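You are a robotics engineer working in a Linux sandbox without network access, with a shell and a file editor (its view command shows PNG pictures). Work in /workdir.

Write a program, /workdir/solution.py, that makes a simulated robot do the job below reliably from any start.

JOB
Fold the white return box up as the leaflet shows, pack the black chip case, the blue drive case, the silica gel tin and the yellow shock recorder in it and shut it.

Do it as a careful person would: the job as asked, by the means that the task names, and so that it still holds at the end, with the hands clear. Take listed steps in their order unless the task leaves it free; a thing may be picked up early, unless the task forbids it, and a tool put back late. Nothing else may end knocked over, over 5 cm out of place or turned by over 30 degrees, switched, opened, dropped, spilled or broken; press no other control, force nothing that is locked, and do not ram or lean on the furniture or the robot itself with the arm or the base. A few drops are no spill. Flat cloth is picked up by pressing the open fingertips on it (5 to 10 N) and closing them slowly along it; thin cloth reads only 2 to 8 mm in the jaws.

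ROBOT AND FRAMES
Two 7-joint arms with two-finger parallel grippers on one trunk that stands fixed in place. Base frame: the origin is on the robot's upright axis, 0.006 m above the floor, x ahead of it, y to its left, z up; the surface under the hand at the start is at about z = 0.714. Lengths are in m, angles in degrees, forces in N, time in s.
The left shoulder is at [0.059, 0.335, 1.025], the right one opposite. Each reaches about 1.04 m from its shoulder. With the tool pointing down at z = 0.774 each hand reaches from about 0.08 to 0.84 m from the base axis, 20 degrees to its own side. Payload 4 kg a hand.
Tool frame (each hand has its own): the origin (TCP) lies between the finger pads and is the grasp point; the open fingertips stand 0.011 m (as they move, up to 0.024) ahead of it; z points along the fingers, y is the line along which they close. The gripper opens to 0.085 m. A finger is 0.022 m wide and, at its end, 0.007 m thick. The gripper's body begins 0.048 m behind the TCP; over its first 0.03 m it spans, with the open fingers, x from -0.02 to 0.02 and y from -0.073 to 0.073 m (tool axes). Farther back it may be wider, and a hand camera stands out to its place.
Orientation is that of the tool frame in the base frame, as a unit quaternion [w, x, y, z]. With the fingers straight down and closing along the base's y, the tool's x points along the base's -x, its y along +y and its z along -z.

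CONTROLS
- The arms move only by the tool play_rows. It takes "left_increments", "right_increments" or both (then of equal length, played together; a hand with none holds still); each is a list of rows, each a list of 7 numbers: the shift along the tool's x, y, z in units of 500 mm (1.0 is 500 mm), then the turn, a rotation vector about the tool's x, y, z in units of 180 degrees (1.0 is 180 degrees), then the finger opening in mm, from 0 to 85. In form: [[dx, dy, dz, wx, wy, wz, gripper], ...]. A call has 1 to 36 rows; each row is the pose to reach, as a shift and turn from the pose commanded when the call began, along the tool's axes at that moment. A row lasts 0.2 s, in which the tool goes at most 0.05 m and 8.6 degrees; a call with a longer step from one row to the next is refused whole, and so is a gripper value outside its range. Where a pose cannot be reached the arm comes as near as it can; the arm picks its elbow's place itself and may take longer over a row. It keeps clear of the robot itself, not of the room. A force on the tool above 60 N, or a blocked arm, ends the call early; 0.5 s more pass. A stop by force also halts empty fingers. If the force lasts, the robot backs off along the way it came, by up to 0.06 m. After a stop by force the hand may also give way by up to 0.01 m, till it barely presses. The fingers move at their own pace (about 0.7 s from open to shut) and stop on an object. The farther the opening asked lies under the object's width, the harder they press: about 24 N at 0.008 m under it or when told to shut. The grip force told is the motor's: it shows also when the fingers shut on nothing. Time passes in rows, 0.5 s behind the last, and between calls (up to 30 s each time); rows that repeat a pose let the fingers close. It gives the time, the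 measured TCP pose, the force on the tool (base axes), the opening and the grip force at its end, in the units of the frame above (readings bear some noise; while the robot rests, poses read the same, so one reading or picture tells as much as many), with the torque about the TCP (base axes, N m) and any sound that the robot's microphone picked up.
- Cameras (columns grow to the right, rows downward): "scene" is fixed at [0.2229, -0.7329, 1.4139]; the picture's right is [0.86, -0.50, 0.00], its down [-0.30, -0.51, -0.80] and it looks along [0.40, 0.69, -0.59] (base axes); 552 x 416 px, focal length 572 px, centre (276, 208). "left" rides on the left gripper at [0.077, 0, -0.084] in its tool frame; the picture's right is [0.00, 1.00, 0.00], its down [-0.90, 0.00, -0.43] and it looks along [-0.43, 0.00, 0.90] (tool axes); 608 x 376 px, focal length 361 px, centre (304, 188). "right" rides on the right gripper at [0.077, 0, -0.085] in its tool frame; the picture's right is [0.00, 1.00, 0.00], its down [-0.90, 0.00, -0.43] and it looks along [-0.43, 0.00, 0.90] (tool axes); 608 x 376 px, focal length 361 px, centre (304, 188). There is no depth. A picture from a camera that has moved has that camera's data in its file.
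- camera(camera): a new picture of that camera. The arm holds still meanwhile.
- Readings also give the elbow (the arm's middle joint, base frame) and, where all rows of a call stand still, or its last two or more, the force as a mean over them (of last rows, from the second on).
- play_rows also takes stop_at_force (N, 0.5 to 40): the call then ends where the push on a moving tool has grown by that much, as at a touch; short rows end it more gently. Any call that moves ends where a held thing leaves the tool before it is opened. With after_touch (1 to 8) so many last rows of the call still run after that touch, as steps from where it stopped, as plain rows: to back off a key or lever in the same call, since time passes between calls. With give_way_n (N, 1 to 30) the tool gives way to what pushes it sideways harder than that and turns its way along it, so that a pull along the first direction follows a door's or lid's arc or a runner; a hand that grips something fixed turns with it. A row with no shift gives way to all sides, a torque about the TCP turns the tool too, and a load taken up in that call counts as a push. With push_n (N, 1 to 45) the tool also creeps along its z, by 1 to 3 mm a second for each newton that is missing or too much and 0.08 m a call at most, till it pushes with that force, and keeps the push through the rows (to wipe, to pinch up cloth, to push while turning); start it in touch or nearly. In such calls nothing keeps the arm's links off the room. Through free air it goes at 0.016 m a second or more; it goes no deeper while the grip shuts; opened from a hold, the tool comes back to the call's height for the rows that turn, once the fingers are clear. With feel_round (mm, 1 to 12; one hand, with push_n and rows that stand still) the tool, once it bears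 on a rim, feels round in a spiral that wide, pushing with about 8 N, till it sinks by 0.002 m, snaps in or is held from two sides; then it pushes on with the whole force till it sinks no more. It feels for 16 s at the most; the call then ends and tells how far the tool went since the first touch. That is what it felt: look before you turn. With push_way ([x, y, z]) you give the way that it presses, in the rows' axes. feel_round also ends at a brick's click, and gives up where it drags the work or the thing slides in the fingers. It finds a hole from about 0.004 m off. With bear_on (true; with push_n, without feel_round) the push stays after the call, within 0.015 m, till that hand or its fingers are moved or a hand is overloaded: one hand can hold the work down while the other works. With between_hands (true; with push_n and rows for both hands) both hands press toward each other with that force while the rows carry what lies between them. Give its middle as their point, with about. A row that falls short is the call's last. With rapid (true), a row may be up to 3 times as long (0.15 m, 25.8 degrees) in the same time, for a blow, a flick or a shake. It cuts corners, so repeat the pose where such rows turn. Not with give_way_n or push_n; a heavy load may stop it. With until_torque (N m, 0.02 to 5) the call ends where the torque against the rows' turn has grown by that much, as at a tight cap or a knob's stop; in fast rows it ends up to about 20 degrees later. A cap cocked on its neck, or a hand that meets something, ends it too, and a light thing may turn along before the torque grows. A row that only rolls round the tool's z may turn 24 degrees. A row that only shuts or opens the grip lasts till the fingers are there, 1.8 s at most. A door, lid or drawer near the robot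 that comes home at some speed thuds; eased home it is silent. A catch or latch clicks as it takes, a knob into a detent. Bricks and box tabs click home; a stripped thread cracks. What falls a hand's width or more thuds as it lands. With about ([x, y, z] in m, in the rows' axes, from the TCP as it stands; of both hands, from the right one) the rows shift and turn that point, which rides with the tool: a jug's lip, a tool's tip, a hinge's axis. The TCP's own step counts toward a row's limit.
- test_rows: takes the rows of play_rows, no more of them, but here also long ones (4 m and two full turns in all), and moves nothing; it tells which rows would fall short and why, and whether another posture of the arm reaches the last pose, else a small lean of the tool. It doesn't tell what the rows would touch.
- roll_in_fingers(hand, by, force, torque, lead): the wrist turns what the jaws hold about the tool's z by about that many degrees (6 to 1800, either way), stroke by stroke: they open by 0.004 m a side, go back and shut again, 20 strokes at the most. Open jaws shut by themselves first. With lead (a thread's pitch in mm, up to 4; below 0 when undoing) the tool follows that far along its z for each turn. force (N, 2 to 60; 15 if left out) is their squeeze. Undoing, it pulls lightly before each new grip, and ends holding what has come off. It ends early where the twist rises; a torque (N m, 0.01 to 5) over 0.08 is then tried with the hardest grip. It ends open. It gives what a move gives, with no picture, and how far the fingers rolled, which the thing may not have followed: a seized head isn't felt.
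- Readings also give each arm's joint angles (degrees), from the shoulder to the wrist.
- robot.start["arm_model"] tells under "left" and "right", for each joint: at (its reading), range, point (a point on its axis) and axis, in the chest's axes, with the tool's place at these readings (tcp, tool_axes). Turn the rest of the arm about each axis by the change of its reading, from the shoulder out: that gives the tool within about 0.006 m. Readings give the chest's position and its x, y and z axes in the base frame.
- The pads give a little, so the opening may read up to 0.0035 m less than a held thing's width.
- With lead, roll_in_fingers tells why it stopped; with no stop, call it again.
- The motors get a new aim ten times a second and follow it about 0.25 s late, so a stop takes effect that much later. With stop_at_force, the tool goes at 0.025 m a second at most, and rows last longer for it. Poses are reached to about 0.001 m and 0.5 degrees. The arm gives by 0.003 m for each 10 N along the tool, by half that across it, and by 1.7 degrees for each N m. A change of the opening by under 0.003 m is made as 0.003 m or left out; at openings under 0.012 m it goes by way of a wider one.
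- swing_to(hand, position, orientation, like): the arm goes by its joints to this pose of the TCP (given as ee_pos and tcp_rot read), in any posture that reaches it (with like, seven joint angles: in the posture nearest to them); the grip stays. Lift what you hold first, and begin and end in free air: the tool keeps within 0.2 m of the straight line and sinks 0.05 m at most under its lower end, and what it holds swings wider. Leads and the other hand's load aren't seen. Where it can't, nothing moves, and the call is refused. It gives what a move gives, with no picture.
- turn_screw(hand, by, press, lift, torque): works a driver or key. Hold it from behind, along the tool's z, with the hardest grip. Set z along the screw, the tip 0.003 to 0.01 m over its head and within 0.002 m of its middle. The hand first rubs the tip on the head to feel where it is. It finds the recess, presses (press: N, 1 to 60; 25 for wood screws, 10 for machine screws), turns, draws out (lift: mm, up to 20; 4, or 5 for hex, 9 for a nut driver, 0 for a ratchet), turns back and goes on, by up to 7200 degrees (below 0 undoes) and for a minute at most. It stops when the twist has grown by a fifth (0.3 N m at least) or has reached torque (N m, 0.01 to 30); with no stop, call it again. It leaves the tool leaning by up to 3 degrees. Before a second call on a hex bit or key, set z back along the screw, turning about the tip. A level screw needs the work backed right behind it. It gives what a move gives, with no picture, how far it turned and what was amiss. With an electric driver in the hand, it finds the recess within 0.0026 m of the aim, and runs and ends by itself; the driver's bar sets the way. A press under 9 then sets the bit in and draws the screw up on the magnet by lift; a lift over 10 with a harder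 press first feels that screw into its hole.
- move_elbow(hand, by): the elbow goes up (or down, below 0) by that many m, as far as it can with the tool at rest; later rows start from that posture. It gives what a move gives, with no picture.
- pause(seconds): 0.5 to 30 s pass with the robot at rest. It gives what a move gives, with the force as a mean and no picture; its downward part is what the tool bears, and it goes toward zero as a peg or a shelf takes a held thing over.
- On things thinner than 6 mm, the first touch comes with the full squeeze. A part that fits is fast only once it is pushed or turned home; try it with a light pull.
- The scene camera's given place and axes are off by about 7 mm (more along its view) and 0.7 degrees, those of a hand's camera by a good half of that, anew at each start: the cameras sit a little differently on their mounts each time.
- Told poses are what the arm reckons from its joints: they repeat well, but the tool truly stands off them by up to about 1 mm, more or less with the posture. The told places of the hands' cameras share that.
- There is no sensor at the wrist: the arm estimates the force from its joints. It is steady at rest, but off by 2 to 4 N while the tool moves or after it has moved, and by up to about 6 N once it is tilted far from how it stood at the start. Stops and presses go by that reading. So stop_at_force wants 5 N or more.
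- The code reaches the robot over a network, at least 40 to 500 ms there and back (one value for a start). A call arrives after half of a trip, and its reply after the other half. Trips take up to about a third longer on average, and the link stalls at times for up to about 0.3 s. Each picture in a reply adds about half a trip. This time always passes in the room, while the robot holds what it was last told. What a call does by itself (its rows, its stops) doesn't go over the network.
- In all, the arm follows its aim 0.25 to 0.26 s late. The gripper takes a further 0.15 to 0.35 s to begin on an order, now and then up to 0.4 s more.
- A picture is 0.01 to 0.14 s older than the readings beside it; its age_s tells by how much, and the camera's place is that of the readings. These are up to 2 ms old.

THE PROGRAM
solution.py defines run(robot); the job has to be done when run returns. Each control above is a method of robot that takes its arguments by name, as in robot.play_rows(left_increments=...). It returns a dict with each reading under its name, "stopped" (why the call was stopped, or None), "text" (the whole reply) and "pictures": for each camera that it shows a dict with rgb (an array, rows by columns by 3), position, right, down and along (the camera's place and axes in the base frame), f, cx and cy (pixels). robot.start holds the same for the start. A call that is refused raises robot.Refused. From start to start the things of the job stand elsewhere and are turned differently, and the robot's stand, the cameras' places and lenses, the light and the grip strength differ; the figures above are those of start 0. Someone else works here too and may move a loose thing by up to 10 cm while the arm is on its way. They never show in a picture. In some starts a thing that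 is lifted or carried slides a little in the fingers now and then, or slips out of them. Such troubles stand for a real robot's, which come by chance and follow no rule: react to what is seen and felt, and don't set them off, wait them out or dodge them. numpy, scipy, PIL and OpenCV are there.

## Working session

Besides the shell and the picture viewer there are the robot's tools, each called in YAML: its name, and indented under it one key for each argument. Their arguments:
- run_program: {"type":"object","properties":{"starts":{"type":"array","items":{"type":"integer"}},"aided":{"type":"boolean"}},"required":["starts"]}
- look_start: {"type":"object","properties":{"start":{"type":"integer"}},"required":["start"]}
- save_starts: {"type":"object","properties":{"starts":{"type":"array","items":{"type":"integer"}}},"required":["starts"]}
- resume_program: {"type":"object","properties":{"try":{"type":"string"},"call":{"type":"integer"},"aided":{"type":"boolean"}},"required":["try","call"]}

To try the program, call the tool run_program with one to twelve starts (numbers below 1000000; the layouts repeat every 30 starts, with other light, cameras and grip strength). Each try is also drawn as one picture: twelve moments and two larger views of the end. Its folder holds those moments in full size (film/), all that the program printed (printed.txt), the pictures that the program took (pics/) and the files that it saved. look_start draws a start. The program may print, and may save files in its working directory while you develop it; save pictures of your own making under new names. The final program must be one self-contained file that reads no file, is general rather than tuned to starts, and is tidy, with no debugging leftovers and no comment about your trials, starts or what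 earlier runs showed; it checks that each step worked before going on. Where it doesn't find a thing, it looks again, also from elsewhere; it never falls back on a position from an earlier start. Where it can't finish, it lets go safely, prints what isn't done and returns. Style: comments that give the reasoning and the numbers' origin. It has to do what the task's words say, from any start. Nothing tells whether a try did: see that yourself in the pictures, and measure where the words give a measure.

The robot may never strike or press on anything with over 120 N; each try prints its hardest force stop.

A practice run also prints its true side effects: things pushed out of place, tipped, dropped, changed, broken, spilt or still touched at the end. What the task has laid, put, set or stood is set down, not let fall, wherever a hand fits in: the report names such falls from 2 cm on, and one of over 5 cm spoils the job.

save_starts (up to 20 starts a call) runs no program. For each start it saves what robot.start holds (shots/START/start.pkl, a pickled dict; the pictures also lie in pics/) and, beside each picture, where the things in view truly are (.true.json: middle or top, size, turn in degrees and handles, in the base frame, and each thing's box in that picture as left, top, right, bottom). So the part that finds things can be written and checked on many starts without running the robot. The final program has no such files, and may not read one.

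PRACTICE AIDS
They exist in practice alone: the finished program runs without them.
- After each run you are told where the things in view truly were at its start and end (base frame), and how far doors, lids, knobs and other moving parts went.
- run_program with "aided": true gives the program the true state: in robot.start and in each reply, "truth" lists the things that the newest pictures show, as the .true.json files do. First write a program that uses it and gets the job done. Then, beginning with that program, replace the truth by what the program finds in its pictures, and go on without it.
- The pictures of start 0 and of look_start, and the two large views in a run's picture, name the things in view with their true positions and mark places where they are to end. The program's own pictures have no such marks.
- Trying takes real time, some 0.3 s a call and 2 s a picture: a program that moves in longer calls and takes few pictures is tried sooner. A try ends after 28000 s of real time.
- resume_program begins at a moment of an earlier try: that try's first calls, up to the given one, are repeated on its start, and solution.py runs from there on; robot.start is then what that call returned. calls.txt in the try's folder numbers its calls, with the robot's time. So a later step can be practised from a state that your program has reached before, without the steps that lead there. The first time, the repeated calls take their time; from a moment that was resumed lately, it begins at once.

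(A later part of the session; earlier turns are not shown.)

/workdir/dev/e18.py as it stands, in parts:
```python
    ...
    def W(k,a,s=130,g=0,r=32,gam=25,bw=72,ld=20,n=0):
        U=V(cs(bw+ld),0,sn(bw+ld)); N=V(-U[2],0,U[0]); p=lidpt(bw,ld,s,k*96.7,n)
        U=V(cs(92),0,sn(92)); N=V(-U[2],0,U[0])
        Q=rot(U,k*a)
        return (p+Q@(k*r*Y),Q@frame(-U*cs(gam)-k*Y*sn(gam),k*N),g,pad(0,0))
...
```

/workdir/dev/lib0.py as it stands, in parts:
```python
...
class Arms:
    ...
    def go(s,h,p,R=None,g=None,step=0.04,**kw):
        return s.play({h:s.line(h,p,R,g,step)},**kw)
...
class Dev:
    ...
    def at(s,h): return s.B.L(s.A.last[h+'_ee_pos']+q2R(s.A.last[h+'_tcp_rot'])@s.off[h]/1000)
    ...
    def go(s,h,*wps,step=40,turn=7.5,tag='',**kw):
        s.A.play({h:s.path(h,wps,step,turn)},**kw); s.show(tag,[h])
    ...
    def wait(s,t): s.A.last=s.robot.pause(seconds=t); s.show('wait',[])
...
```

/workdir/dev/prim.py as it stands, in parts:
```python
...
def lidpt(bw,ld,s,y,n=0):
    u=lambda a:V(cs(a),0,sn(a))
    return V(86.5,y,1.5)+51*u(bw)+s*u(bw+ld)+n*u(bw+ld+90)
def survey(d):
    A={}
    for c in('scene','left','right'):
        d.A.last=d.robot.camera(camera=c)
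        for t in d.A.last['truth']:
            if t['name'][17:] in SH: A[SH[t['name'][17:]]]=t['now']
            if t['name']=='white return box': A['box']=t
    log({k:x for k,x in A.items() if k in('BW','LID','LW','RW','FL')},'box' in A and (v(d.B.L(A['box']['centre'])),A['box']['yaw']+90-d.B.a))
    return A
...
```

```bash
cd /workdir; cat dev/e18.py; echo ------; cat dev/e12.py; echo -----; cat runs/036_start7/state.txt
```

```text
def main(robot):
    d=Dev(robot,B7()); d.B=Box([{'name':'white return box','centre':[0.467,-0.023,0.712],'foot_top_z':[0.71,0.713],'yaw':-88}])
    d.go('left',*[lidpt(90,a,110,112,-8.5) for a in (7,14,21,28)]); survey(d); d.wait(10); survey(d)
    d.go('left',*[lidpt(a,(a-50)*0.7,110,116,-12) for a in np.arange(86,48,-4)])
    p=d.at('left'); d.go('left',p+[10,70,10]); d.wait(1)
    A=survey(d); rebase2(d,A)
    def W(k,a,s=130,g=0,r=32,gam=25,bw=72,ld=20,n=0):
        U=V(cs(bw+ld),0,sn(bw+ld)); N=V(-U[2],0,U[0]); p=lidpt(bw,ld,s,k*96.7,n)
        U=V(cs(92),0,sn(92)); N=V(-U[2],0,U[0])
        Q=rot(U,k*a)
        return (p+Q@(k*r*Y),Q@frame(-U*cs(gam)-k*Y*sn(gam),k*N),g,pad(0,0))
    b0,l0=A['BW'],A['LID']
    d.go('left',W(1,0,130,70,90,25,b0,l0),W(1,0,130,70,32,25,b0,l0))
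    d.go('left',*[W(1,0,130,70-50*t,32,25,b0+(72-b0)*t,l0+(20-l0)*t) for t in np.linspace(0,1,8)]); survey(d)
    d.go('left',*[W(1,0)]*3,tag='pinch'); survey(d)
    h='right'; p=d.at(h); R=lean(-Y,40,-X)
    d.go(h,(p,None,30),p,p); d.go(h,p-60*R[:,2],([0,-230,200],lean(-Y,10,-X))); survey(d)
    d.go('right',*[([30,-230,230],rot(Z,a)@D) for a in (90,180,270)])
    d.go(h,W(-1,0,170,50,70),W(-1,0,130,50)); d.go(h,*[W(-1,0)]*4,tag='pinch'); survey(d)
    B=lambda *L,**kw:d.both([W(1,*x) for x in L],[W(-1,*x) for x in L],**kw)
    B(*[(a,) for a in range(7,71,7)])
    for h,k in(('left',1),('right',-1)):
        d.go(h,*[W(k,a) for a in np.arange(77,134,7)])
        for a in (140,147,153): d.go(h,W(k,a))
        survey(d); d.wait(15)
        d.go(h,*[W(k,a) for a in np.arange(147,69 if k>0 else 95,-7)])
    d.go(h,*[W(-1,98,130,24)]*3); d.go(h,W(-1,98,160,24,75)); survey(d)
    d.go('right',*[([-60,-200,220],rot(Z,a)@D) for a in (180,90)])
    d.go('left',*[W(1,a) for a in (77,84,91,98,105,112,105,98)])
    A=survey(d); keep=d.B; rebase2(d,A)
    R=lean(-Y,40,-X); c=V(-83,-66,35)
    d.go(h,(c-70*R[:,2],R,36,pad(0,0)),c-20*R[:,2],c-10*R[:,2],c)
    d.go(h,(c,None,0),c,c,c,tag='pinch'); d.go(h,c-6*Z,step=3)
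    d.B=keep; h='left'
    d.go(h,*[W(1,98,130,24)]*3); d.go(h,W(1,98,160,24,75))
    d.go('left',([100,100,300],rot(Z,90)@D))
    A=survey(d); rebase2(d,A)
    bw,ld=A['BW'],A['LID']
    def Fl(a,r,g):
        t=bw+ld+a; U=V(cs(t),0,sn(t)); N=V(-U[2],0,U[0])
        return (lidpt(bw,ld,163.3,20)+r*U,frame(-U,N),g,pad(0,0))
    d.go(h,Fl(21,80,80),Fl(21,10,80)); d.go(h,*[Fl(21,10,0)]*5,tag='pinch'); survey(d)
    d.go(h,*[Fl(a,10,0) for a in np.arange(28,106,7)]); survey(d); d.wait(8)
    d.go(h,*[Fl(a,10,0) for a in np.arange(98,60,-7)]); d.go(h,*[Fl(63,10,24)]*3); d.go(h,Fl(63,70,24)); 
    A=survey(d); rebase2(d,A); bw,ld=A['BW'],A['LID']
    L=lean(Y,45,-X)
    d.go(h,[60,180,260],(lidpt(bw,ld,90,150,-30),L,0),lidpt(bw,ld,90,78,-30))
    P=lambda t:lidpt(bw+(90-bw)*t,ld+(30-ld)*t,90,78,np.interp(t,[0,0.5],[-30,-8.5]))
    d.go(h,*[P(t) for t in np.linspace(0,1,10)]); survey(d)
    d.go(h,*[lidpt(90,a,90,78,-8.5) for a in (35,40,45)]); survey(d)
------
def lidpt(bw,ld,s,y,n=0):
    u=lambda a:V(cs(a),0,sn(a))
    return V(86.5,y,1.5)+51*u(bw)+s*u(bw+ld)+n*u(bw+ld+90)
def main(robot):
    d=Dev(robot,B7()); rebase(d)
    c=V(-82,-20,62)
    d.go('right',(c+40*Z,lean(Y,0,-X),0,pad(0,0)),c)
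    d.go('right',[-81,-20,40],step=3)
    d.go('right',c); park(d,'left',(0,250))
    d.go('left',*[([100,250,150],rot(Z,a)@D,0) for a in (180,90,0)])
    hold2(d,'right',(50,-30),lean(-Y,22,-X),[0,0,25])
    ear2(d,'left',1,1,160,lean(Y,0),8,start=65); d.wait(1)
    park(d,'left',(0,200)); park(d,'right',(0,-200))
    hold2(d,'left',(50,30),lean(Y,22,-X),[0,0,25])
    ear2(d,'right',1,-1,165,lean(Y,0),3,start=65); d.wait(1)
    park(d,'right',(0,-200)); park(d,'left',(200,250)); d.cam('scene'); rebase(d)
    items=[([0.285,-0.227],82,51,(-33,42)),([0.53,-0.228],0,46,(-33,-42)),([0.394,-0.236],30,32,(32,42)),([0.636,-0.23],154,36,(32,-42))]
    h='right'
    for xy,yaw,w,to in items:
        p=d.B.L([*xy,0.71]); R=rot(Z,yaw-d.B.a)@D; off=pad(0,w)*[0,0,1]
        d.go(h,([p[0],p[1],100],R,w+20,off),[p[0],p[1],25],[p[0],p[1],10],[p[0],p[1],3])
        c=[p[0],p[1],3]
        d.go(h,(c,None,w-6),c,c)
        d.go(h,[p[0],p[1],90],([*to,90],D if yaw<90 else rot(Z,180)@D),[*to,25],[*to,12],[*to,6],[*to,6])
        d.go(h,([*to,6],None,w+10),[*to,6],[*to,6],[*to,100],tag='put')
    h='right'; R=lean(-Y,40,-X); c=V(-83,-66,35)
    d.go(h,(c-70*R[:,2],R,36,pad(0,0)),c-20*R[:,2],c-10*R[:,2],c)
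    d.go(h,(c,None,0),c,c,c,tag='pinch')
    H=V(-88,0,0)
    d.go(h,*[(H+rot(Y,-a)@(c-H),rot(Y,-a)@R) for a in (2,4,6,8,10)],tag='tilt')
    L=lean(Y,30,-X)
    d.go('left',([225,165,100],L,0,pad(0,0)),[225,165,12],[225,145,12],[225,130,12],tag='under')
    d.both([[225,y,z] for y,z in zip(np.linspace(130,122,6),np.linspace(12,25,6))],[(H+rot(Y,-a)@(c-H)-Z*(10-a)*0.7,rot(Y,-a)@R) for a in (10,8,6,4,2,0)],tag='down')
    P=lambda a:lidpt(a,0,np.interp(a,[20,90],[88,110]),np.interp(a,[20,70],[122,112]),np.interp(a,[20,90],[-25,-8.5]))
    d.go('left',*[P(a) for a in np.arange(24,43,6)])
    d.go('left',*[P(a) for a in np.arange(48,67,6)])
    d.go('left',*[P(a) for a in np.arange(72,91,6)])
    d.cam('left','scene')
    d.go('left',*[lidpt(90,a,110,112,-8.5) for a in np.arange(6,43,6)])
    d.go('left',*[lidpt(90,a,110,112,-8.5) for a in np.arange(48,79,6)])
    d.cam('left','scene'); d.wait(10)
    d.go('left',*[lidpt(a,a-12,110,112,-8.5) for a in np.arange(86,40,-5)])
    p=d.at('left'); d.go('left',p+[10,100,50]); d.wait(2)
    d.cam('left','scene')
-----
STATE={3.8: [{'left': [0.47081374662471775, 0.00796985211229502, 0.7504190791762695], 'right': [0.5232, -0.4252, 0.9532]}, {'left': [[0.03235824987506575, -0.9993908270190957, 0.013073581571653614], [-0.9266190392142546, -0.03489949670250092, -0.37437839320073446], [0.374606593415912, 1.1102230246251565e-16, -0.9271838545667874]], 'right': [[-1.0, 0.0, 0.0], [0.0, 1.0, 0.0], [0.0, 0.0, -1.0]]}, {'left': 0, 'right': 85.0}, {'left': [0.0, 0.0, 24.0], 'right': [0.0, 0.0, 24.0]}], 5.2: [{'left': [0.47081374662471775, 0.00796985211229502, 0.7274190791762695], 'right': [0.5232, -0.4252, 0.9532]}, {'left': [[0.03235824987506575, -0.9993908270190957, 0.013073581571653614], [-0.9266190392142546, -0.03489949670250092, -0.37437839320073446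], [0.374606593415912, 1.1102230246251565e-16, -0.9271838545667874]], 'right': [[-1.0, 0.0, 0.0], [0.0, 1.0, 0.0], [0.0, 0.0, -1.0]]}, {'left': 0, 'right': 85.0}, {'left': [0.0, 0.0, 24.0], 'right': [0.0, 0.0, 24.0]}], 5.9: [{'left': [0.4669214652154848, 0.007341557796641553, 0.7251190791762695], 'right': [0.5232, -0.4252, 0.9532]}, {'left': [[0.03235824987506575, -0.9993908270190957, 0.013073581571653614], [-0.9266190392142546, -0.03489949670250092, -0.37437839320073446], [0.374606593415912, 1.1102230246251565e-16, -0.9271838545667874]], 'right': [[-1.0, 0.0, 0.0], [0.0, 1.0, 0.0], [0.0, 0.0, -1.0]]}, {'left': 0, 'right': 85.0}, {'left': [0.0, 0.0, 24.0], 'right': [0.0, 0.0, 24.0]}], 9.1: [{'left': [0.4669214652154848, 0.007341557796641553, 0.7251190791762695], 'right': [0.4771279006037413, -0.17284386049835032, 0.7449876215011522]}, {'left': [[0.03235824987506575, -0.9993908270190957, 0.013073581571653614], [-0.9266190392142546, -0.03489949670250092, -0.37437839320073446], [0.374606593415912, 1.1102230246251565e-16, -0.9271838545667874]], 'right': [[-0.9993908270190957, -0.03436929492884694, -0.006060234003882336], [-0.03489949670250096, 0.9842078347376879, 0.17354239588891235], [0.0, 0.1736481776669303, -0.984807753012208]]}, {'left': 0, 'right': 30}, {'left': [0.0, 0.0, 24.0], 'right': [0.0, -15.0, 23.066666666666666]}], 11.0: [{'left': [0.4669214652154848, 0.007341557796641553, 0.7251190791762695], 'right': [0.47663930764990625, -0.158852388920083, 0.7354876215011522]}, {'left': [[0.03235824987506575, -0.9993908270190957, 0.013073581571653614], [-0.9266190392142546, -0.03489949670250092, -0.37437839320073446], [0.374606593415912, 1.1102230246251565e-16, -0.9271838545667874]], 'right': [[-0.9993908270190957, -0.03436929492884694, -0.006060234003882336], [-0.03489949670250096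, 0.9842078347376879, 0.17354239588891235], [0.0, 0.1736481776669303, -0.984807753012208]]}, {'left': 0, 'right': 30}, {'left': [0.0, 0.0, 24.0], 'right': [0.0, -15.0, 23.066666666666666]}], 13.0: [{'left': [0.4669214652154848, 0.007341557796641553, 0.7251190791762695], 'right': [0.4762079465959065, -0.14649982452136037, 0.7668275276672245]}, {'left': [[0.03235824987506575, -0.9993908270190957, 0.013073581571653614], [-0.9266190392142546, -0.03489949670250092, -0.37437839320073446], [0.374606593415912, 1.1102230246251565e-16, -0.9271838545667874]], 'right': [[-0.9993908270190957, -0.03436929492884694, -0.006060234003882336], [-0.03489949670250096, 0.9842078347376879, 0.17354239588891235], [0.0, 0.1736481776669303, -0.984807753012208]]}, {'left': 0, 'right': 30}, {'left': [0.0, 0.0, 24.0], 'right': [0.0, -15.0, 23.066666666666666]}], 15.0: [{'left': [0.4669214652154848, 0.007341557796641553, 0.7251190791762695], 'right': [0.47723259909384874, -0.17584203297940762, 0.7369876215011522]}, {'left': [[0.03235824987506575, -0.9993908270190957, 0.013073581571653614], [-0.9266190392142546, -0.03489949670250092, -0.37437839320073446], [0.374606593415912, 1.1102230246251565e-16, -0.9271838545667874]], 'right': [[-0.9993908270190957, -0.03436929492884694, -0.006060234003882336], [-0.03489949670250096, 0.9842078347376879, 0.17354239588891235], [0.0, 0.1736481776669303, -0.984807753012208]]}, {'left': 0, 'right': 30}, {'left': [0.0, 0.0, 24.0], 'right': [0.0, -15.0, 23.066666666666666]}], 17.8: [{'left': [0.4669214652154848, 0.007341557796641553, 0.7251190791762695], 'right': [0.4752679272081867, -0.11958119124376702, 0.7780629008744552]}, {'left': [[0.03235824987506575, -0.9993908270190957, 0.013073581571653614], [-0.9266190392142546, -0.03489949670250092, -0.37437839320073446], [0.374606593415912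, 1.1102230246251565e-16, -0.9271838545667874]], 'right': [[-0.9993908270190957, -0.03436929492884694, -0.006060234003882336], [-0.03489949670250096, 0.9842078347376879, 0.17354239588891235], [0.0, 0.1736481776669303, -0.984807753012208]]}, {'left': 0, 'right': 30}, {'left': [0.0, 0.0, 24.0], 'right': [0.0, -15.0, 23.066666666666666]}], 19.9: [{'left': [0.4669214652154848, 0.007341557796641553, 0.7251190791762695], 'right': [0.4738154031488168, -0.07798634438012116, 0.7510788514061698]}, {'left': [[0.03235824987506575, -0.9993908270190957, 0.013073581571653614], [-0.9266190392142546, -0.03489949670250092, -0.37437839320073446], [0.374606593415912, 1.1102230246251565e-16, -0.9271838545667874]], 'right': [[-0.9993908270190957, -0.03436929492884694, -0.006060234003882336], [-0.03489949670250096, 0.9842078347376879, 0.17354239588891235], [0.0, 0.1736481776669303, -0.984807753012208]]}, {'left': 0, 'right': 30}, {'left': [0.0, 0.0, 24.0], 'right': [0.0, -15.0, 23.066666666666666]}], 30.5: [{'left': [0.4669214652154848, 0.007341557796641553, 0.7251190791762695], 'right': [0.4738154031488168, -0.07798634438012116, 0.7510788514061698]}, {'left': [[0.03235824987506575, -0.9993908270190957, 0.013073581571653614], [-0.9266190392142546, -0.03489949670250092, -0.37437839320073446], [0.374606593415912, 1.1102230246251565e-16, -0.9271838545667874]], 'right': [[-0.9993908270190957, -0.03436929492884694, -0.006060234003882336], [-0.03489949670250096, 0.9842078347376879, 0.17354239588891235], [0.0, 0.1736481776669303, -0.984807753012208]]}, {'left': 0, 'right': 30}, {'left': [0.0, 0.0, 24.0], 'right': [0.0, -15.0, 23.066666666666666]}], 32.9: [{'left': [0.4669214652154848, 0.007341557796641553, 0.7251190791762695], 'right': [0.4762558328753595, -0.14787110814855334, 0.8009817575976529]},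 {'left': [[0.03235824987506575, -0.9993908270190957, 0.013073581571653614], [-0.9266190392142546, -0.03489949670250092, -0.37437839320073446], [0.374606593415912, 1.1102230246251565e-16, -0.9271838545667874]], 'right': [[-0.9993908270190957, -0.03436929492884694, -0.006060234003882336], [-0.03489949670250096, 0.9842078347376879, 0.17354239588891235], [0.0, 0.1736481776669303, -0.984807753012208]]}, {'left': 0, 'right': 30}, {'left': [0.0, 0.0, 24.0], 'right': [0.0, -15.0, 23.066666666666666]}], 35.2: [{'left': [0.4669214652154848, 0.007341557796641553, 0.7251190791762695], 'right': [0.47860414931425704, -0.21511809248125807, 0.8854876215011522]}, {'left': [[0.03235824987506575, -0.9993908270190957, 0.013073581571653614], [-0.9266190392142546, -0.03489949670250092, -0.37437839320073446], [0.374606593415912, 1.1102230246251565e-16, -0.9271838545667874]], 'right': [[-0.9993908270190957, -0.03436929492884694, -0.006060234003882336], [-0.03489949670250096, 0.9842078347376879, 0.17354239588891235], [0.0, 0.1736481776669303, -0.984807753012208]]}, {'left': 0, 'right': 30}, {'left': [0.0, 0.0, 24.0], 'right': [0.0, -15.0, 23.066666666666666]}], 38.3: [{'left': [0.4647063347017801, 0.18286324684063676, 0.8824190791762695], 'right': [0.47860414931425704, -0.21511809248125807, 0.8854876215011522]}, {'left': [[0.03235824987506575, -0.9993908270190957, 0.013073581571653614], [-0.9266190392142546, -0.03489949670250092, -0.37437839320073446], [0.374606593415912, 1.1102230246251565e-16, -0.9271838545667874]], 'right': [[-0.9993908270190957, -0.03436929492884694, -0.006060234003882336], [-0.03489949670250096, 0.9842078347376879, 0.17354239588891235], [0.0, 0.1736481776669303, -0.984807753012208]]}, {'left': 0, 'right': 30}, {'left': [0.0, 0.0, 24.0], 'right': [0.0, -15.0, 23.066666666666666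]}], 42.8: [{'left': [0.4647063347017801, 0.18286324684063676, 0.8824190791762695], 'right': [0.4731862533752822, -0.059969852112295025, 0.7504190791762695]}, {'left': [[0.03235824987506575, -0.9993908270190957, 0.013073581571653614], [-0.9266190392142546, -0.03489949670250092, -0.37437839320073446], [0.374606593415912, 1.1102230246251565e-16, -0.9271838545667874]], 'right': [[0.03235824987506601, -0.9993908270190959, -0.013073581571653812], [-0.9266190392142548, -0.03489949670250124, 0.3743783932007345], [-0.37460659341591207, -3.453009822971251e-17, -0.9271838545667874]]}, {'left': 0, 'right': 0}, {'left': [0.0, 0.0, 24.0], 'right': [0.0, 0.0, 24.0]}], 44.2: [{'left': [0.4647063347017801, 0.18286324684063676, 0.8824190791762695], 'right': [0.4731862533752822, -0.059969852112295025, 0.7274190791762695]}, {'left': [[0.03235824987506575, -0.9993908270190957, 0.013073581571653614], [-0.9266190392142546, -0.03489949670250092, -0.37437839320073446], [0.374606593415912, 1.1102230246251565e-16, -0.9271838545667874]], 'right': [[0.03235824987506601, -0.9993908270190959, -0.013073581571653812], [-0.9266190392142548, -0.03489949670250124, 0.3743783932007345], [-0.37460659341591207, -3.453009822971251e-17, -0.9271838545667874]]}, {'left': 0, 'right': 0}, {'left': [0.0, 0.0, 24.0], 'right': [0.0, 0.0, 24.0]}], 45.0: [{'left': [0.4647063347017801, 0.18286324684063676, 0.8824190791762695], 'right': [0.4696585347845152, -0.05997155779664155, 0.7252190791762695]}, {'left': [[0.03235824987506575, -0.9993908270190957, 0.0< truncated 87958 characters >5, -0.3743783932007344], [0.37460659341591196, -4.0432033353570454e-18, -0.9271838545667872]], 'right': [[-0.9993908270190957, -0.034899496702500976, 1.2756218542489406e-18], [-0.034899496702500955, 0.9993908270190957, -2.4657807977279426e-17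], [-4.475272312302553e-19, 2.468672567872722e-17, -0.9999999999999997]]}, {'left': 0, 'right': 56}, {'left': [0.0, 0.0, 24.0], 'right': [0.0, 0.0, 21.233333333333334]}], 354.9: [{'left': [0.6598395252704742, 0.24281268753209173, 0.8824190791762695], 'right': [0.394, -0.236, 0.7360866666666666]}, {'left': [[0.032358249875065734, -0.9993908270190955, 0.013073581571653737], [-0.9266190392142546, -0.034899496702500955, -0.3743783932007344], [0.37460659341591196, -4.0432033353570454e-18, -0.9271838545667872]], 'right': [[-0.8660254037844386, -0.49999999999999994, 6.996520090540434e-18], [-0.49999999999999994, 0.8660254037844386, -2.4461884440428386e-17], [-1.7037263749531763e-17, 1.88962093469325e-17, -0.9999999999999997]]}, {'left': 0, 'right': 52}, {'left': [0.0, 0.0, 24.0], 'right': [0.0, 0.0, 22.919999999999998]}], 356.9: [{'left': [0.6598395252704742, 0.24281268753209173, 0.8824190791762695], 'right': [0.394, -0.236, 0.7360866666666666]}, {'left': [[0.032358249875065734, -0.9993908270190955, 0.013073581571653737], [-0.9266190392142546, -0.034899496702500955, -0.3743783932007344], [0.37460659341591196, -4.0432033353570454e-18, -0.9271838545667872]], 'right': [[-0.8660254037844386, -0.49999999999999994, 6.996520090540434e-18], [-0.49999999999999994, 0.8660254037844386, -2.4461884440428386e-17], [-1.7037263749531763e-17, 1.88962093469325e-17, -0.9999999999999997]]}, {'left': 0, 'right': 26}, {'left': [0.0, 0.0, 24.0], 'right': [0.0, 0.0, 22.919999999999998]}], 360.6: [{'left': [0.6598395252704742, 0.24281268753209173, 0.8824190791762695], 'right': [0.49751472760310606, 0.020091198629282055, 0.7390866666666666]}, {'left': [[0.032358249875065734, -0.9993908270190955, 0.013073581571653737], [-0.9266190392142546, -0.034899496702500955, -0.3743783932007344], [0.37460659341591196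, -4.0432033353570454e-18, -0.9271838545667872]], 'right': [[-0.9993908270190958, -0.03489949670250098, -5.306598544603977e-18], [-0.03489949670250098, 0.9993908270190957, -2.4883229204438385e-17], [6.138550544175233e-18, 2.469115795119407e-17, -0.9999999999999997]]}, {'left': 0, 'right': 26}, {'left': [0.0, 0.0, 24.0], 'right': [0.0, 0.0, 22.919999999999998]}], 362.9: [{'left': [0.6598395252704742, 0.24281268753209173, 0.8824190791762695], 'right': [0.49751472760310606, 0.020091198629282055, 0.8330866666666665]}, {'left': [[0.032358249875065734, -0.9993908270190955, 0.013073581571653737], [-0.9266190392142546, -0.034899496702500955, -0.3743783932007344], [0.37460659341591196, -4.0432033353570454e-18, -0.9271838545667872]], 'right': [[-0.9993908270190958, -0.03489949670250098, -5.306598544603977e-18], [-0.03489949670250098, 0.9993908270190957, -2.4883229204438385e-17], [6.138550544175233e-18, 2.469115795119407e-17, -0.9999999999999997]]}, {'left': 0, 'right': 42}, {'left': [0.0, 0.0, 24.0], 'right': [0.0, 0.0, 22.919999999999998]}], 368.5: [{'left': [0.6598395252704742, 0.24281268753209173, 0.8824190791762695], 'right': [0.636, -0.23, 0.7357333333333332]}, {'left': [[0.032358249875065734, -0.9993908270190955, 0.013073581571653737], [-0.9266190392142546, -0.034899496702500955, -0.3743783932007344], [0.37460659341591196, -4.0432033353570454e-18, -0.9271838545667872]], 'right': [[0.8987940462991674, -0.4383711467890774, -5.306598544603979e-18], [-0.43837114678907735, -0.8987940462991671, -2.4883229204438388e-17], [-1.7011814936962733e-17, -1.891912356069224e-17, -0.9999999999999999]]}, {'left': 0, 'right': 56}, {'left': [0.0, 0.0, 24.0], 'right': [0.0, 0.0, 22.566666666666666]}], 370.8: [{'left': [0.6598395252704742, 0.24281268753209173, 0.8824190791762695], 'right': [0.636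, -0.23, 0.7357333333333332]}, {'left': [[0.032358249875065734, -0.9993908270190955, 0.013073581571653737], [-0.9266190392142546, -0.034899496702500955, -0.3743783932007344], [0.37460659341591196, -4.0432033353570454e-18, -0.9271838545667872]], 'right': [[0.8987940462991674, -0.4383711467890774, -5.306598544603979e-18], [-0.43837114678907735, -0.8987940462991671, -2.4883229204438388e-17], [-1.7011814936962733e-17, -1.891912356069224e-17, -0.9999999999999999]]}, {'left': 0, 'right': 30}, {'left': [0.0, 0.0, 24.0], 'right': [0.0, 0.0, 22.566666666666666]}], 374.2: [{'left': [0.6598395252704742, 0.24281268753209173, 0.8824190791762695], 'right': [0.5004462853261161, -0.063857630840322, 0.7387333333333332]}, {'left': [[0.032358249875065734, -0.9993908270190955, 0.013073581571653737], [-0.9266190392142546, -0.034899496702500955, -0.3743783932007344], [0.37460659341591196, -4.0432033353570454e-18, -0.9271838545667872]], 'right': [[0.9993908270190961, 0.03489949670250095, 6.996520090540436e-18], [0.034899496702500886, -0.9993908270190958, -2.446188444042839e-17], [6.171778083717965e-18, -2.4682873395120492e-17, -0.9999999999999999]]}, {'left': 0, 'right': 30}, {'left': [0.0, 0.0, 24.0], 'right': [0.0, 0.0, 22.566666666666666]}], 376.4: [{'left': [0.6598395252704742, 0.24281268753209173, 0.8824190791762695], 'right': [0.5004462853261161, -0.063857630840322, 0.8327333333333332]}, {'left': [[0.032358249875065734, -0.9993908270190955, 0.013073581571653737], [-0.9266190392142546, -0.034899496702500955, -0.3743783932007344], [0.37460659341591196, -4.0432033353570454e-18, -0.9271838545667872]], 'right': [[0.9993908270190961, 0.03489949670250095, 6.996520090540436e-18], [0.034899496702500886, -0.9993908270190958, -2.446188444042839e-17], [6.171778083717965e-18, -2.4682873395120492e-17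, -0.9999999999999999]]}, {'left': 0, 'right': 46}, {'left': [0.0, 0.0, 24.0], 'right': [0.0, 0.0, 22.566666666666666]}], 380.4: [{'left': [0.6598395252704742, 0.24281268753209173, 0.8824190791762695], 'right': [0.3868923192773321, -0.10727395778978209, 0.7635517333015222]}, {'left': [[0.032358249875065734, -0.9993908270190955, 0.013073581571653737], [-0.9266190392142546, -0.034899496702500955, -0.3743783932007344], [0.37460659341591196, -4.0432033353570454e-18, -0.9271838545667872]], 'right': [[0.026734565516599845, -0.9993908270190961, -0.02243296406466378], [-0.7655777895420582, -0.034899496702500775, 0.6423960408422582], [-0.6427876096865393, 4.933937314753986e-17, -0.766044443118978]]}, {'left': 0, 'right': 36}, {'left': [0.0, 0.0, 24.0], 'right': [0.0, 0.0, 24.0]}], 382.3: [{'left': [0.6598395252704742, 0.24281268753209173, 0.8824190791762695], 'right': [0.3868923192773321, -0.10727395778978209, 0.7635517333015222]}, {'left': [[0.032358249875065734, -0.9993908270190955, 0.013073581571653737], [-0.9266190392142546, -0.034899496702500955, -0.3743783932007344], [0.37460659341591196, -4.0432033353570454e-18, -0.9271838545667872]], 'right': [[0.026734565516599845, -0.9993908270190961, -0.02243296406466378], [-0.7655777895420582, -0.034899496702500775, 0.6423960408422582], [-0.6427876096865393, 4.933937314753986e-17, -0.766044443118978]]}, {'left': 0, 'right': 0}, {'left': [0.0, 0.0, 24.0], 'right': [0.0, 0.0, 24.0]}], 383.9: [{'left': [0.6598395252704742, 0.24281268753209173, 0.8824190791762695], 'right': [0.377551831947423, -0.10760013479477044, 0.7636089350720803]}, {'left': [[0.032358249875065734, -0.9993908270190955, 0.013073581571653737], [-0.9266190392142546, -0.034899496702500955, -0.3743783932007344], [0.37460659341591196, -4.0432033353570454e-18, -0.9271838545667872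]], 'right': [[0.13828546734930913, -0.9842078347376885, 0.11050822395159131], [-0.7616823462125618, -0.034369294928846925, 0.6470384494249333], [-0.6330222215594892, -0.17364817766693036, -0.7544065067354894]]}, {'left': 0, 'right': 0}, {'left': [0.0, 0.0, 24.0], 'right': [0.0, 0.0, 24.0]}], 386.1: [{'left': [0.6869072075475414, 0.1267658841947743, 0.7429512763574931], 'right': [0.377551831947423, -0.10760013479477044, 0.7636089350720803]}, {'left': [[0.030223850723657093, -0.9993908270190954, 0.017449748351250478], [-0.8654978445076764, -0.034899496702500955, -0.49969541350954766], [0.4999999999999998, -3.4120436066041128e-18, -0.8660254037844385]], 'right': [[0.13828546734930913, -0.9842078347376885, 0.11050822395159131], [-0.7616823462125618, -0.034369294928846925, 0.6470384494249333], [-0.6330222215594892, -0.17364817766693036, -0.7544065067354894]]}, {'left': 0, 'right': 0}, {'left': [0.0, 0.0, 24.0], 'right': [0.0, 0.0, 24.0]}], 387.9: [{'left': [0.6871864035211614, 0.11877075757862154, 0.7559512763574932], 'right': [0.3868923192773321, -0.10727395778978209, 0.7565517333015221]}, {'left': [[0.030223850723657093, -0.9993908270190954, 0.017449748351250478], [-0.8654978445076764, -0.034899496702500955, -0.49969541350954766], [0.4999999999999998, -3.4120436066041128e-18, -0.8660254037844385]], 'right': [[0.026734565516600018, -0.9993908270190964, -0.022432964064663868], [-0.7655777895420585, -0.03489949670250099, 0.642396040842259], [-0.6427876096865396, 6.189210019829954e-17, -0.7660444431189788]]}, {'left': 0, 'right': 0}, {'left': [0.0, 0.0, 24.0], 'right': [0.0, 0.0, 24.0]}], 389.2: [{'left': [0.6705439906012083, 0.11378690971834254, 0.8153621069348107], 'right': [0.3868923192773321, -0.10727395778978209, 0.7565517333015221]}, {'left': [[0.030223850723657093, -0.9993908270190954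, 0.017449748351250478], [-0.8654978445076764, -0.034899496702500955, -0.49969541350954766], [0.4999999999999998, -3.4120436066041128e-18, -0.8660254037844385]], 'right': [[0.026734565516600018, -0.9993908270190964, -0.022432964064663868], [-0.7655777895420585, -0.03489949670250099, 0.642396040842259], [-0.6427876096865396, 6.189210019829954e-17, -0.7660444431189788]]}, {'left': 0, 'right': 0}, {'left': [0.0, 0.0, 24.0], 'right': [0.0, 0.0, 24.0]}], 390.6: [{'left': [0.6243957849561094, 0.10737245305391796, 0.8668831233961888], 'right': [0.3868923192773321, -0.10727395778978209, 0.7565517333015221]}, {'left': [[0.030223850723657093, -0.9993908270190954, 0.017449748351250478], [-0.8654978445076764, -0.034899496702500955, -0.49969541350954766], [0.4999999999999998, -3.4120436066041128e-18, -0.8660254037844385]], 'right': [[0.026734565516600018, -0.9993908270190964, -0.022432964064663868], [-0.7655777895420585, -0.03489949670250099, 0.642396040842259], [-0.6427876096865396, 6.189210019829954e-17, -0.7660444431189788]]}, {'left': 0, 'right': 0}, {'left': [0.0, 0.0, 24.0], 'right': [0.0, 0.0, 24.0]}], 392.0: [{'left': [0.557614590975704, 0.10423991473710545, 0.8934512763574931], 'right': [0.3868923192773321, -0.10727395778978209, 0.7565517333015221]}, {'left': [[0.030223850723657093, -0.9993908270190954, 0.017449748351250478], [-0.8654978445076764, -0.034899496702500955, -0.49969541350954766], [0.4999999999999998, -3.4120436066041128e-18, -0.8660254037844385]], 'right': [[0.026734565516600018, -0.9993908270190964, -0.022432964064663868], [-0.7655777895420585, -0.03489949670250099, 0.642396040842259], [-0.6427876096865396, 6.189210019829954e-17, -0.7660444431189788]]}, {'left': 0, 'right': 0}, {'left': [0.0, 0.0, 24.0], 'right': [0.0, 0.0, 24.0]}], 394.2: [{'left': [0.4818731230727321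, 0.10159496439549917, 0.8708848173140568], 'right': [0.3868923192773321, -0.10727395778978209, 0.7565517333015221]}, {'left': [[0.030223850723657093, -0.9993908270190954, 0.017449748351250478], [-0.8654978445076764, -0.034899496702500955, -0.49969541350954766], [0.4999999999999998, -3.4120436066041128e-18, -0.8660254037844385]], 'right': [[0.026734565516600018, -0.9993908270190964, -0.022432964064663868], [-0.7655777895420585, -0.03489949670250099, 0.642396040842259], [-0.6427876096865396, 6.189210019829954e-17, -0.7660444431189788]]}, {'left': 0, 'right': 0}, {'left': [0.0, 0.0, 24.0], 'right': [0.0, 0.0, 24.0]}], 396.0: [{'left': [0.44335525039657353, 0.10024989064246254, 0.814635816953684], 'right': [0.3868923192773321, -0.10727395778978209, 0.7565517333015221]}, {'left': [[0.030223850723657093, -0.9993908270190954, 0.017449748351250478], [-0.8654978445076764, -0.034899496702500955, -0.49969541350954766], [0.4999999999999998, -3.4120436066041128e-18, -0.8660254037844385]], 'right': [[0.026734565516600018, -0.9993908270190964, -0.022432964064663868], [-0.7655777895420585, -0.03489949670250099, 0.642396040842259], [-0.6427876096865396, 6.189210019829954e-17, -0.7660444431189788]]}, {'left': 0, 'right': 0}, {'left': [0.0, 0.0, 24.0], 'right': [0.0, 0.0, 24.0]}], 406.8: [{'left': [0.44335525039657353, 0.10024989064246254, 0.814635816953684], 'right': [0.3868923192773321, -0.10727395778978209, 0.7565517333015221]}, {'left': [[0.030223850723657093, -0.9993908270190954, 0.017449748351250478], [-0.8654978445076764, -0.034899496702500955, -0.49969541350954766], [0.4999999999999998, -3.4120436066041128e-18, -0.8660254037844385]], 'right': [[0.026734565516600018, -0.9993908270190964, -0.022432964064663868], [-0.7655777895420585, -0.03489949670250099, 0.642396040842259], [-0.6427876096865396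, 6.189210019829954e-17, -0.7660444431189788]]}, {'left': 0, 'right': 0}, {'left': [0.0, 0.0, 24.0], 'right': [0.0, 0.0, 24.0]}], 409.4: [{'left': [0.6331683292591438, 0.10687830941594129, 0.8663693039041908], 'right': [0.3868923192773321, -0.10727395778978209, 0.7565517333015221]}, {'left': [[0.030223850723657093, -0.9993908270190954, 0.017449748351250478], [-0.8654978445076764, -0.034899496702500955, -0.49969541350954766], [0.4999999999999998, -3.4120436066041128e-18, -0.8660254037844385]], 'right': [[0.026734565516600018, -0.9993908270190964, -0.022432964064663868], [-0.7655777895420585, -0.03489949670250099, 0.642396040842259], [-0.6427876096865396, 6.189210019829954e-17, -0.7660444431189788]]}, {'left': 0, 'right': 0}, {'left': [0.0, 0.0, 24.0], 'right': [0.0, 0.0, 24.0]}], 411.3: [{'left': [0.6407418599272805, 0.20791539296009565, 0.9175831054576704], 'right': [0.3868923192773321, -0.10727395778978209, 0.7565517333015221]}, {'left': [[0.030223850723657093, -0.9993908270190954, 0.017449748351250478], [-0.8654978445076764, -0.034899496702500955, -0.49969541350954766], [0.4999999999999998, -3.4120436066041128e-18, -0.8660254037844385]], 'right': [[0.026734565516600018, -0.9993908270190964, -0.022432964064663868], [-0.7655777895420585, -0.03489949670250099, 0.642396040842259], [-0.6427876096865396, 6.189210019829954e-17, -0.7660444431189788]]}, {'left': 0, 'right': 0}, {'left': [0.0, 0.0, 24.0], 'right': [0.0, 0.0, 24.0]}], 413.9: [{'left': [0.6407418599272805, 0.20791539296009565, 0.9175831054576704], 'right': [0.3868923192773321, -0.10727395778978209, 0.7565517333015221]}, {'left': [[0.030223850723657093, -0.9993908270190954, 0.017449748351250478], [-0.8654978445076764, -0.034899496702500955, -0.49969541350954766], [0.4999999999999998, -3.4120436066041128e-18, -0.8660254037844385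]], 'right': [[0.026734565516600018, -0.9993908270190964, -0.022432964064663868], [-0.7655777895420585, -0.03489949670250099, 0.642396040842259], [-0.6427876096865396, 6.189210019829954e-17, -0.7660444431189788]]}, {'left': 0, 'right': 0}, {'left': [0.0, 0.0, 24.0], 'right': [0.0, 0.0, 24.0]}]}
```

```bash
cd /workdir; for f in e6 e7 e8 lay mont; do echo "--- $f"; cat dev/$f.py; done; ls shots | head -50 | tr '\n' ' '; ls shots/7 shots/7/pics; tail -12 runs/042_start7/calls.txt | cut -c1-200
```

```text
--- e6
def main(robot):
    d=Dev(robot,B7())
    hold2(d,'left',(0,25),lean(Y,22,-X),[0,4,30])
    fold2(d,'right',(0,-101.5),-Y,51.2,160,Y,dwell=10)
    park(d,'right',(0,-200)); park(d,'left',(0,200))
    hold2(d,'right',(0,-25),lean(-Y,22,-X),[0,-4,30]); rebase(d)
    fold2(d,'left',(0,101.5),Y,51.2,160,Y,dwell=10)
    d.cam('left','right')
    ear2(d,'left',-1,1,140,lean(Y,0),2)
    ear2(d,'left',1,1,140,lean(Y,0),2)
    park(d,'left',(0,200)); park(d,'right',(0,-200))
    hold2(d,'left',(45,25),lean(Y,22,-X),[4,0,32]); rebase(d)
    ear2(d,'right',1,-1,140,lean(Y,0),2)
    ear2(d,'right',-1,-1,140,lean(Y,0),2)
    d.cam('left','right')
    fold2(d,'right',(-141,0),-X,52,112,-X,lift=48)
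    d.cam('left','right','scene')
--- e7
def main(robot):
    d=Dev(robot,B7()); rebase(d)
    h='right'
    o=-X
    u=lambda a:o*cs(a)+Z*sn(a)
    y=0
    Q=lambda a,f,r: V(-86.5,y,1.5)+54.5*u(a)+r*u(a+f)
    T=lambda a,f: Q(a,f,52)-13*u(max(a+f,90))+5*X*(a+f<90)
    d.go(h,T(0,14)*[1,1,0],*[T(0,f) for f in np.arange(20,51,6)],step=8)
    d.go(h,*[T(a,np.interp(a,[40,90],[50,36])) for a in np.arange(6,91,6)])
    d.wait(8)
    d.go(h,*[T(a,f) for a,f in zip(np.linspace(85,40,7),np.linspace(35,20,7))])
    p=d.at(h); d.go(h,[p[0]-5,0,115])
    for sy in (-1,):
        d.go(h,([-75,sy*135,115],lean(-Y,0,-X),0,pad(0,0)),[-75,sy*135,35])
        d.go(h,[-75,sy*108,35],step=5,tag='push'); d.wait(3)
        d.go(h,[-75,sy*135,35],step=8); d.go(h,[-75,sy*135,115])
    d.go(h,([-89,63,115],lean(-Y,20,-X),0,pad(0,0)+[11,0,0])); d.go(h,[-89,63,60])
    d.go(h,[-89,62,55],[-88,56,47],step=3,tag='ear down'); d.wait(3); d.go(h,[-88,56,70]); d.go(h,[-88,56,115])
    y=-55
    lead=pad(0,0)+[0,-7,0]
    d.go(h,([-165,y,115],lean(-Y,12,-X),0,pad(0,0)),[-165,y,115],[-165,y,115],[-165,y,115],(Q(40,20,34),None,0,lead))
    d.go(h,*[Q(a,f,36) for a,f in zip(np.linspace(45,88,8),np.linspace(22,45,8))])
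    if d.ang('FW')<70: return
    d.go(h,*[Q(88,f,39) for f in np.arange(53,78,8)])
    d.go(h,Q(88,85,42),Q(88,93,42))
    d.go(h,Q(88,98,44),Q(88,104,44))
    d.go(h,Q(88,110,44),Q(88,116,44))
    if d.F(h)[2]>20 or d.ang('FW')<70: return
    d.go(h,Q(88,121,45),Q(88,126,45))
    d.cam('right','left')
    p=d.at('left')
    d.go('left',[p[0],p[1],10],step=5)
    d.go('left',[p[0],p[1],120],[0,180,120])
    d.go('left',*[([0,180,120],rot(Z,a)@D) for a in (90,180,270)])
    g=70; c=V(-60,55,75)
    d.go('left',(c,lean(Y,12,X),g,pad(0,g)))
    d.show()
    d.cam('left','scene')
--- e8
def main(robot):
    d=Dev(robot,B7()); rebase(d)
    h='left'
    for g,z in [(40,10),(20,10),(8,10),(4,10),(0,10)]:
        c=V(-83,55,z)
        d.go(h,(c,None,g,pad(0,g)),c,c,step=15); log([d.ang(n) for n in('FW','WT','IW')],d.A.last['left_finger_force'],d.A.last['left_gripper_width'])
    d.wait(2); log([d.ang(n) for n in('FW','WT','IW')])
    for z in (5,0):
        d.go(h,[-83,55,z],step=3); log([d.ang(n) for n in('FW','WT','IW')],d.A.last['left_finger_force'],d.A.last['left_gripper_width'])
    d.go(h,[-83,55,9],step=3)
    c=V(-82,-55,62)
    d.go('right',(c+40*Z,None,0,pad(0,0)),c)
    for z in (52,47,42):
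        d.go('right',[-82,-55,z],step=3); log([d.ang(n) for n in('FW','WT','IW')])
    d.go('right',c); park(d,'right',(0,-200))
    c=V(-83,55,9)
    d.go(h,(c,None,40),c,c,c)
    d.go(h,c+100*Z); d.wait(5); log([d.ang(n) for n in('FW','WT','IW')])
    d.cam('left','scene')
--- lay
import json,glob,numpy as np
def things(s):
    th={}
    for f in glob.glob(f'/workdir/shots/{s}/pics/*.true.json'):
        for t in json.load(open(f))['things']:
            n=t['name']
            if n.startswith('folded'): n+=str(round(t['centre'][2],2))+str(round(t['centre'][0],2))
            th[n]=t
    return th
if __name__=='__main__':
  for s in range(30):
    th=things(s); b=th['white return box']; o=np.array(b['centre'][:2]); a=(b['yaw']+90+180)%360-180; c,sn=np.cos(np.radians(a)),np.sin(np.radians(a)); R=np.array([[c,-sn],[sn,c]])
    L=lambda n:(np.round(R.T@(np.array(th[n]['centre'][:2])-o)*1000).astype(int).tolist() if n in th else None)
    d=lambda x,y:'%.2f/%.2f'%tuple(np.linalg.norm(o+R@[x/1e3,y/1e3]-[0.06,k*0.335]) for k in(1,-1))
    print(s,o,int(a),'flap',d(343,0),'LW',d(225,140),'RW',d(225,-140),'lid',d(225,0),'base',d(0,0),'leaf',L('return box leaflet'),int(th['return box leaflet']['yaw']+90-a) if 'return box leaflet' in th else '',*[L(n) for n in('black chip case','blue drive case','silica gel tin','yellow shock recorder')])
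--- mont
import sys
from PIL import Image
# usage: mont.py cols scale files...
c=int(sys.argv[1]); s=float(sys.argv[2]); fs=sys.argv[3:]
ims=[Image.open(f).convert('RGB') for f in fs]
w=int(max(i.width for i in ims)*s); h=int(max(i.height for i in ims)*s)
im=Image.new('RGB',(w*c,h*((len(ims)+c-1)//c)))
for k,i in enumerate(ims): im.paste(i.resize((int(i.width*s),int(i.height*s)),Image.LANCZOS),(w*(k%c),h*(k//c)))
im.save('/workdir/tmp/m.png')
0 1 10 11 12 13 14 15 16 17 18 19 2 20 21 22 23 24 25 26 27 28 29 3 4 5 6 7 8 9 shots/7:
pics
start.pkl

shots/7/pics:
000_left.json
000_left.png
000_left.true.json
000_right.json
000_right.png
000_right.true.json
000_scene.json
000_scene.png
000_scene.true.json
189 410.0 s camera
190 410.1 s camera
191 410.2 s camera
192 411.4 s play_rows
193 413.8 s play_rows
194 413.8 s camera
195 413.9 s camera
196 414.1 s camera
197 415.9 s play_rows
198 415.9 s camera
199 416.1 s camera
200 416.2 s camera
```

View /workdir/start0/pics/000_scene.png

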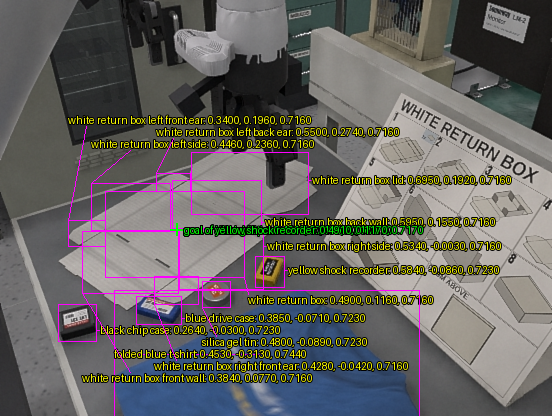

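```bash
cd /workdir; python3 - <<'E'
s=open('dev/prim.py').read()
s=s.replace("""        d.A.last=d.robot.camera(camera=c)
        for t in d.A.last['truth']:""","""        for t in d.robot.camera(camera=c)['truth']:""")
s=s.replace("def survey(d):\n    A={}\n    for c in('scene','left','right'):","def survey(d,cams=('scene','left','right')):\n    A={}\n    for c in cams:")
open('dev/prim.py','w').write(s)
s=open('dev/e18.py').read()
s=s.replace("""    d.go('left',*[lidpt(a,(a-50)*0.7,110,116,-12) for a in np.arange(86,48,-4)])
    p=d.at('left'); d.go('left',p+[10,70,10]); d.wait(1)""","""    d.go('left',*[lidpt(a,(a-50)*0.7,110,np.interp(a,[62,86],[135,114]),-12) for a in np.arange(86,61,-4)])
    p=d.at('left'); d.go('left',p+[10,70,0]); d.wait(1)""")
s=s.replace("""    d.go('left',W(1,0,130,70,90,25,b0,l0),W(1,0,130,70,32,25,b0,l0))
    d.go('left',*[W(1,0,130,70-50*t,32,25,b0+(72-b0)*t,l0+(20-l0)*t) for t in np.linspace(0,1,8)]); survey(d)""","""    d.go('left',W(1,0,108,70,90,25,b0,l0),W(1,0,108,70,32,25,b0,l0))
    d.go('left',*[W(1,0,108+22*t,70-50*t,32,25,b0+(72-b0)*t,l0+(20-l0)*t,10*t) for t in np.linspace(0,1,8)]); survey(d)""")
open('dev/e18.py','w').write(s)
E
cat runs/036_start7/state.txt dev/lib0.py dev/prim.py dev/e18.py > solution.py
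```

```text
(no output)
```

resume_program:
  try: "036_start7"
  call: 177
  aided: true

```text
start 7: the program crashed; ended at 502 s after 72 calls; force stops 0; side effects: rb box front is still touched; rb box inner is still touched; picture: runs/043_start7/film.png
truly, at the start (base frame, m): white return box middle [0.472, -0.026, 0.712], turned -88.0 degrees; black chip case middle [0.285, -0.227, 0.719], turned 82.0 degrees; white return box inside top [0.474, -0.026, 0.713], turned -88.0 degrees; blue drive case middle [0.394, -0.236, 0.719], turned -150.0 degrees; silica gel tin middle [0.53, -0.228, 0.719], turned -90.0 degrees; yellow shock recorder middle [0.636, -0.23, 0.719], turned 154.0 degrees; folded blue t-shirt middle [0.446, -0.462, 0.74], turned -92.0 degrees; folded blue t-shirt middle [0.464, -0.458, 0.719], turned -95.0 degrees; white return box front wall middle [0.36, -0.03, 0.712], turned to -0.0 degrees (shut 90.0, open 0.0); white return box wall top middle [0.331, -0.031, 0.712], turned to -0.0 degrees (shut 90.0, open 0.0); white return box inner wall middle [0.302, -0.032, 0.712], turned to -0.0 degrees (shut 90.0, open 0.0); white return box left front ear middle [0.355, 0.097, 0.712], turned to -0.0 degrees (shut 90.0, open 0.0); white return box left side middle [0.467, 0.101, 0.712], turned to 0.0 degrees (shut 90.0, open 0.0); white return box right front ear middle [0.364, -0.157, 0.712], turned to -0.0 degrees (shut 90.0, open 0.0); return box leaflet middle [0.807, -0.439, 0.843], turned -96.0 degrees; white return box right side middle [0.476, -0.153, 0.712], turned to 0.0 degrees (shut 90.0, open 0.0)
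truly, at the end (base frame, m): white return box middle [0.465, -0.023, 0.712], turned -87.0 degrees; black chip case middle [0.431, 0.017, 0.722], turned 2.0 degrees; blue drive case middle [0.497, 0.017, 0.722], turned -178.0 degrees; yellow shock recorder middle [0.499, -0.067, 0.722], turned -178.0 degrees; white return box right front ear middle [0.386, -0.1, 0.737], turned to 89.6 degrees (shut 90.0, open 0.0); white return box wall top middle [0.382, -0.028, 0.763], turned to 91.8 degrees (shut 90.0, open 0.0); white return box front wall middle [0.378, -0.028, 0.738], turned to 89.8 degrees (shut 90.0, open 0.0); white return box inner wall middle [0.385, -0.028, 0.738], turned to 88.7 degrees (shut 90.0, open 0.0); white return box right side middle [0.471, -0.125, 0.738], turned to 90.0 degrees (shut 90.0, open 0.0); white return box right back ear middle [0.55, -0.092, 0.737], turned to 94.7 degrees (shut 90.0, open 0.0); white return box left side middle [0.459, 0.077, 0.738], turned to 91.4 degrees (shut 90.0, open 0.0); white return box back wall middle [0.571, -0.017, 0.728], turned to 37.7 degrees (shut 90.0, open 0.0); white return box left lid wing middle [0.629, 0.083, 0.819], turned to 90.8 degrees (shut 90.0, open 0.0); white return box left back ear middle [0.541, 0.054, 0.737], turned to 94.3 degrees (shut 90.0, open 0.0); white return box lid flap middle [0.72, -0.009, 0.874], turned to -16.4 degrees (shut 90.0, open 0.0); white return box right lid wing middle [0.64, -0.11, 0.819], turned to 90.6 degrees (shut 90.0, open 0.0)
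truly, parts that move: white return box front wall turns from 90 (shut) to 0 (open) degrees: -0 at the start, -0 to 90.5 on the way, 89.8 at the end; white return box wall top turns from 90 (shut) to 0 (open) degrees: -0 at the start, -0 to 93.2 on the way, 91.8 at the end; white return box inner wall turns from 90 (shut) to 0 (open) degrees: -0 at the start, -0 to 88.7 on the way, 88.7 at the end; white return box left front ear turns from 90 (shut) to 0 (open) degrees: -0 at the start, -0 to 89.6 on the way, 89.6 at the end; white return box left side turns from 90 (shut) to 0 (open) degrees: 0 at the start, 0 to 91.5 on the way, 91.4 at the end; white return box right front ear turns from 90 (shut) to 0 (open) degrees: -0 at the start, -0 to 90 on the way, 89.6 at the end; white return box right side turns from 90 (shut) to 0 (open) degrees: 0 at the start, 0 to 90 on the way, 90 at the end; white return box left lid wing turns from 90 (shut) to 0 (open) degrees: 3.7 at the start, 0.2 to 151.7 on the way, 90.8 at the end
Traceback (most recent call last):
  File "solution.py", line 184, in run
    try: main(robot)
         ~~~~^^^^^^^
  File "solution.py", line 236, in main
    bw,ld=A['BW'],A['LID']
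                  ~^^^^^^^
KeyError: 'LID'
```

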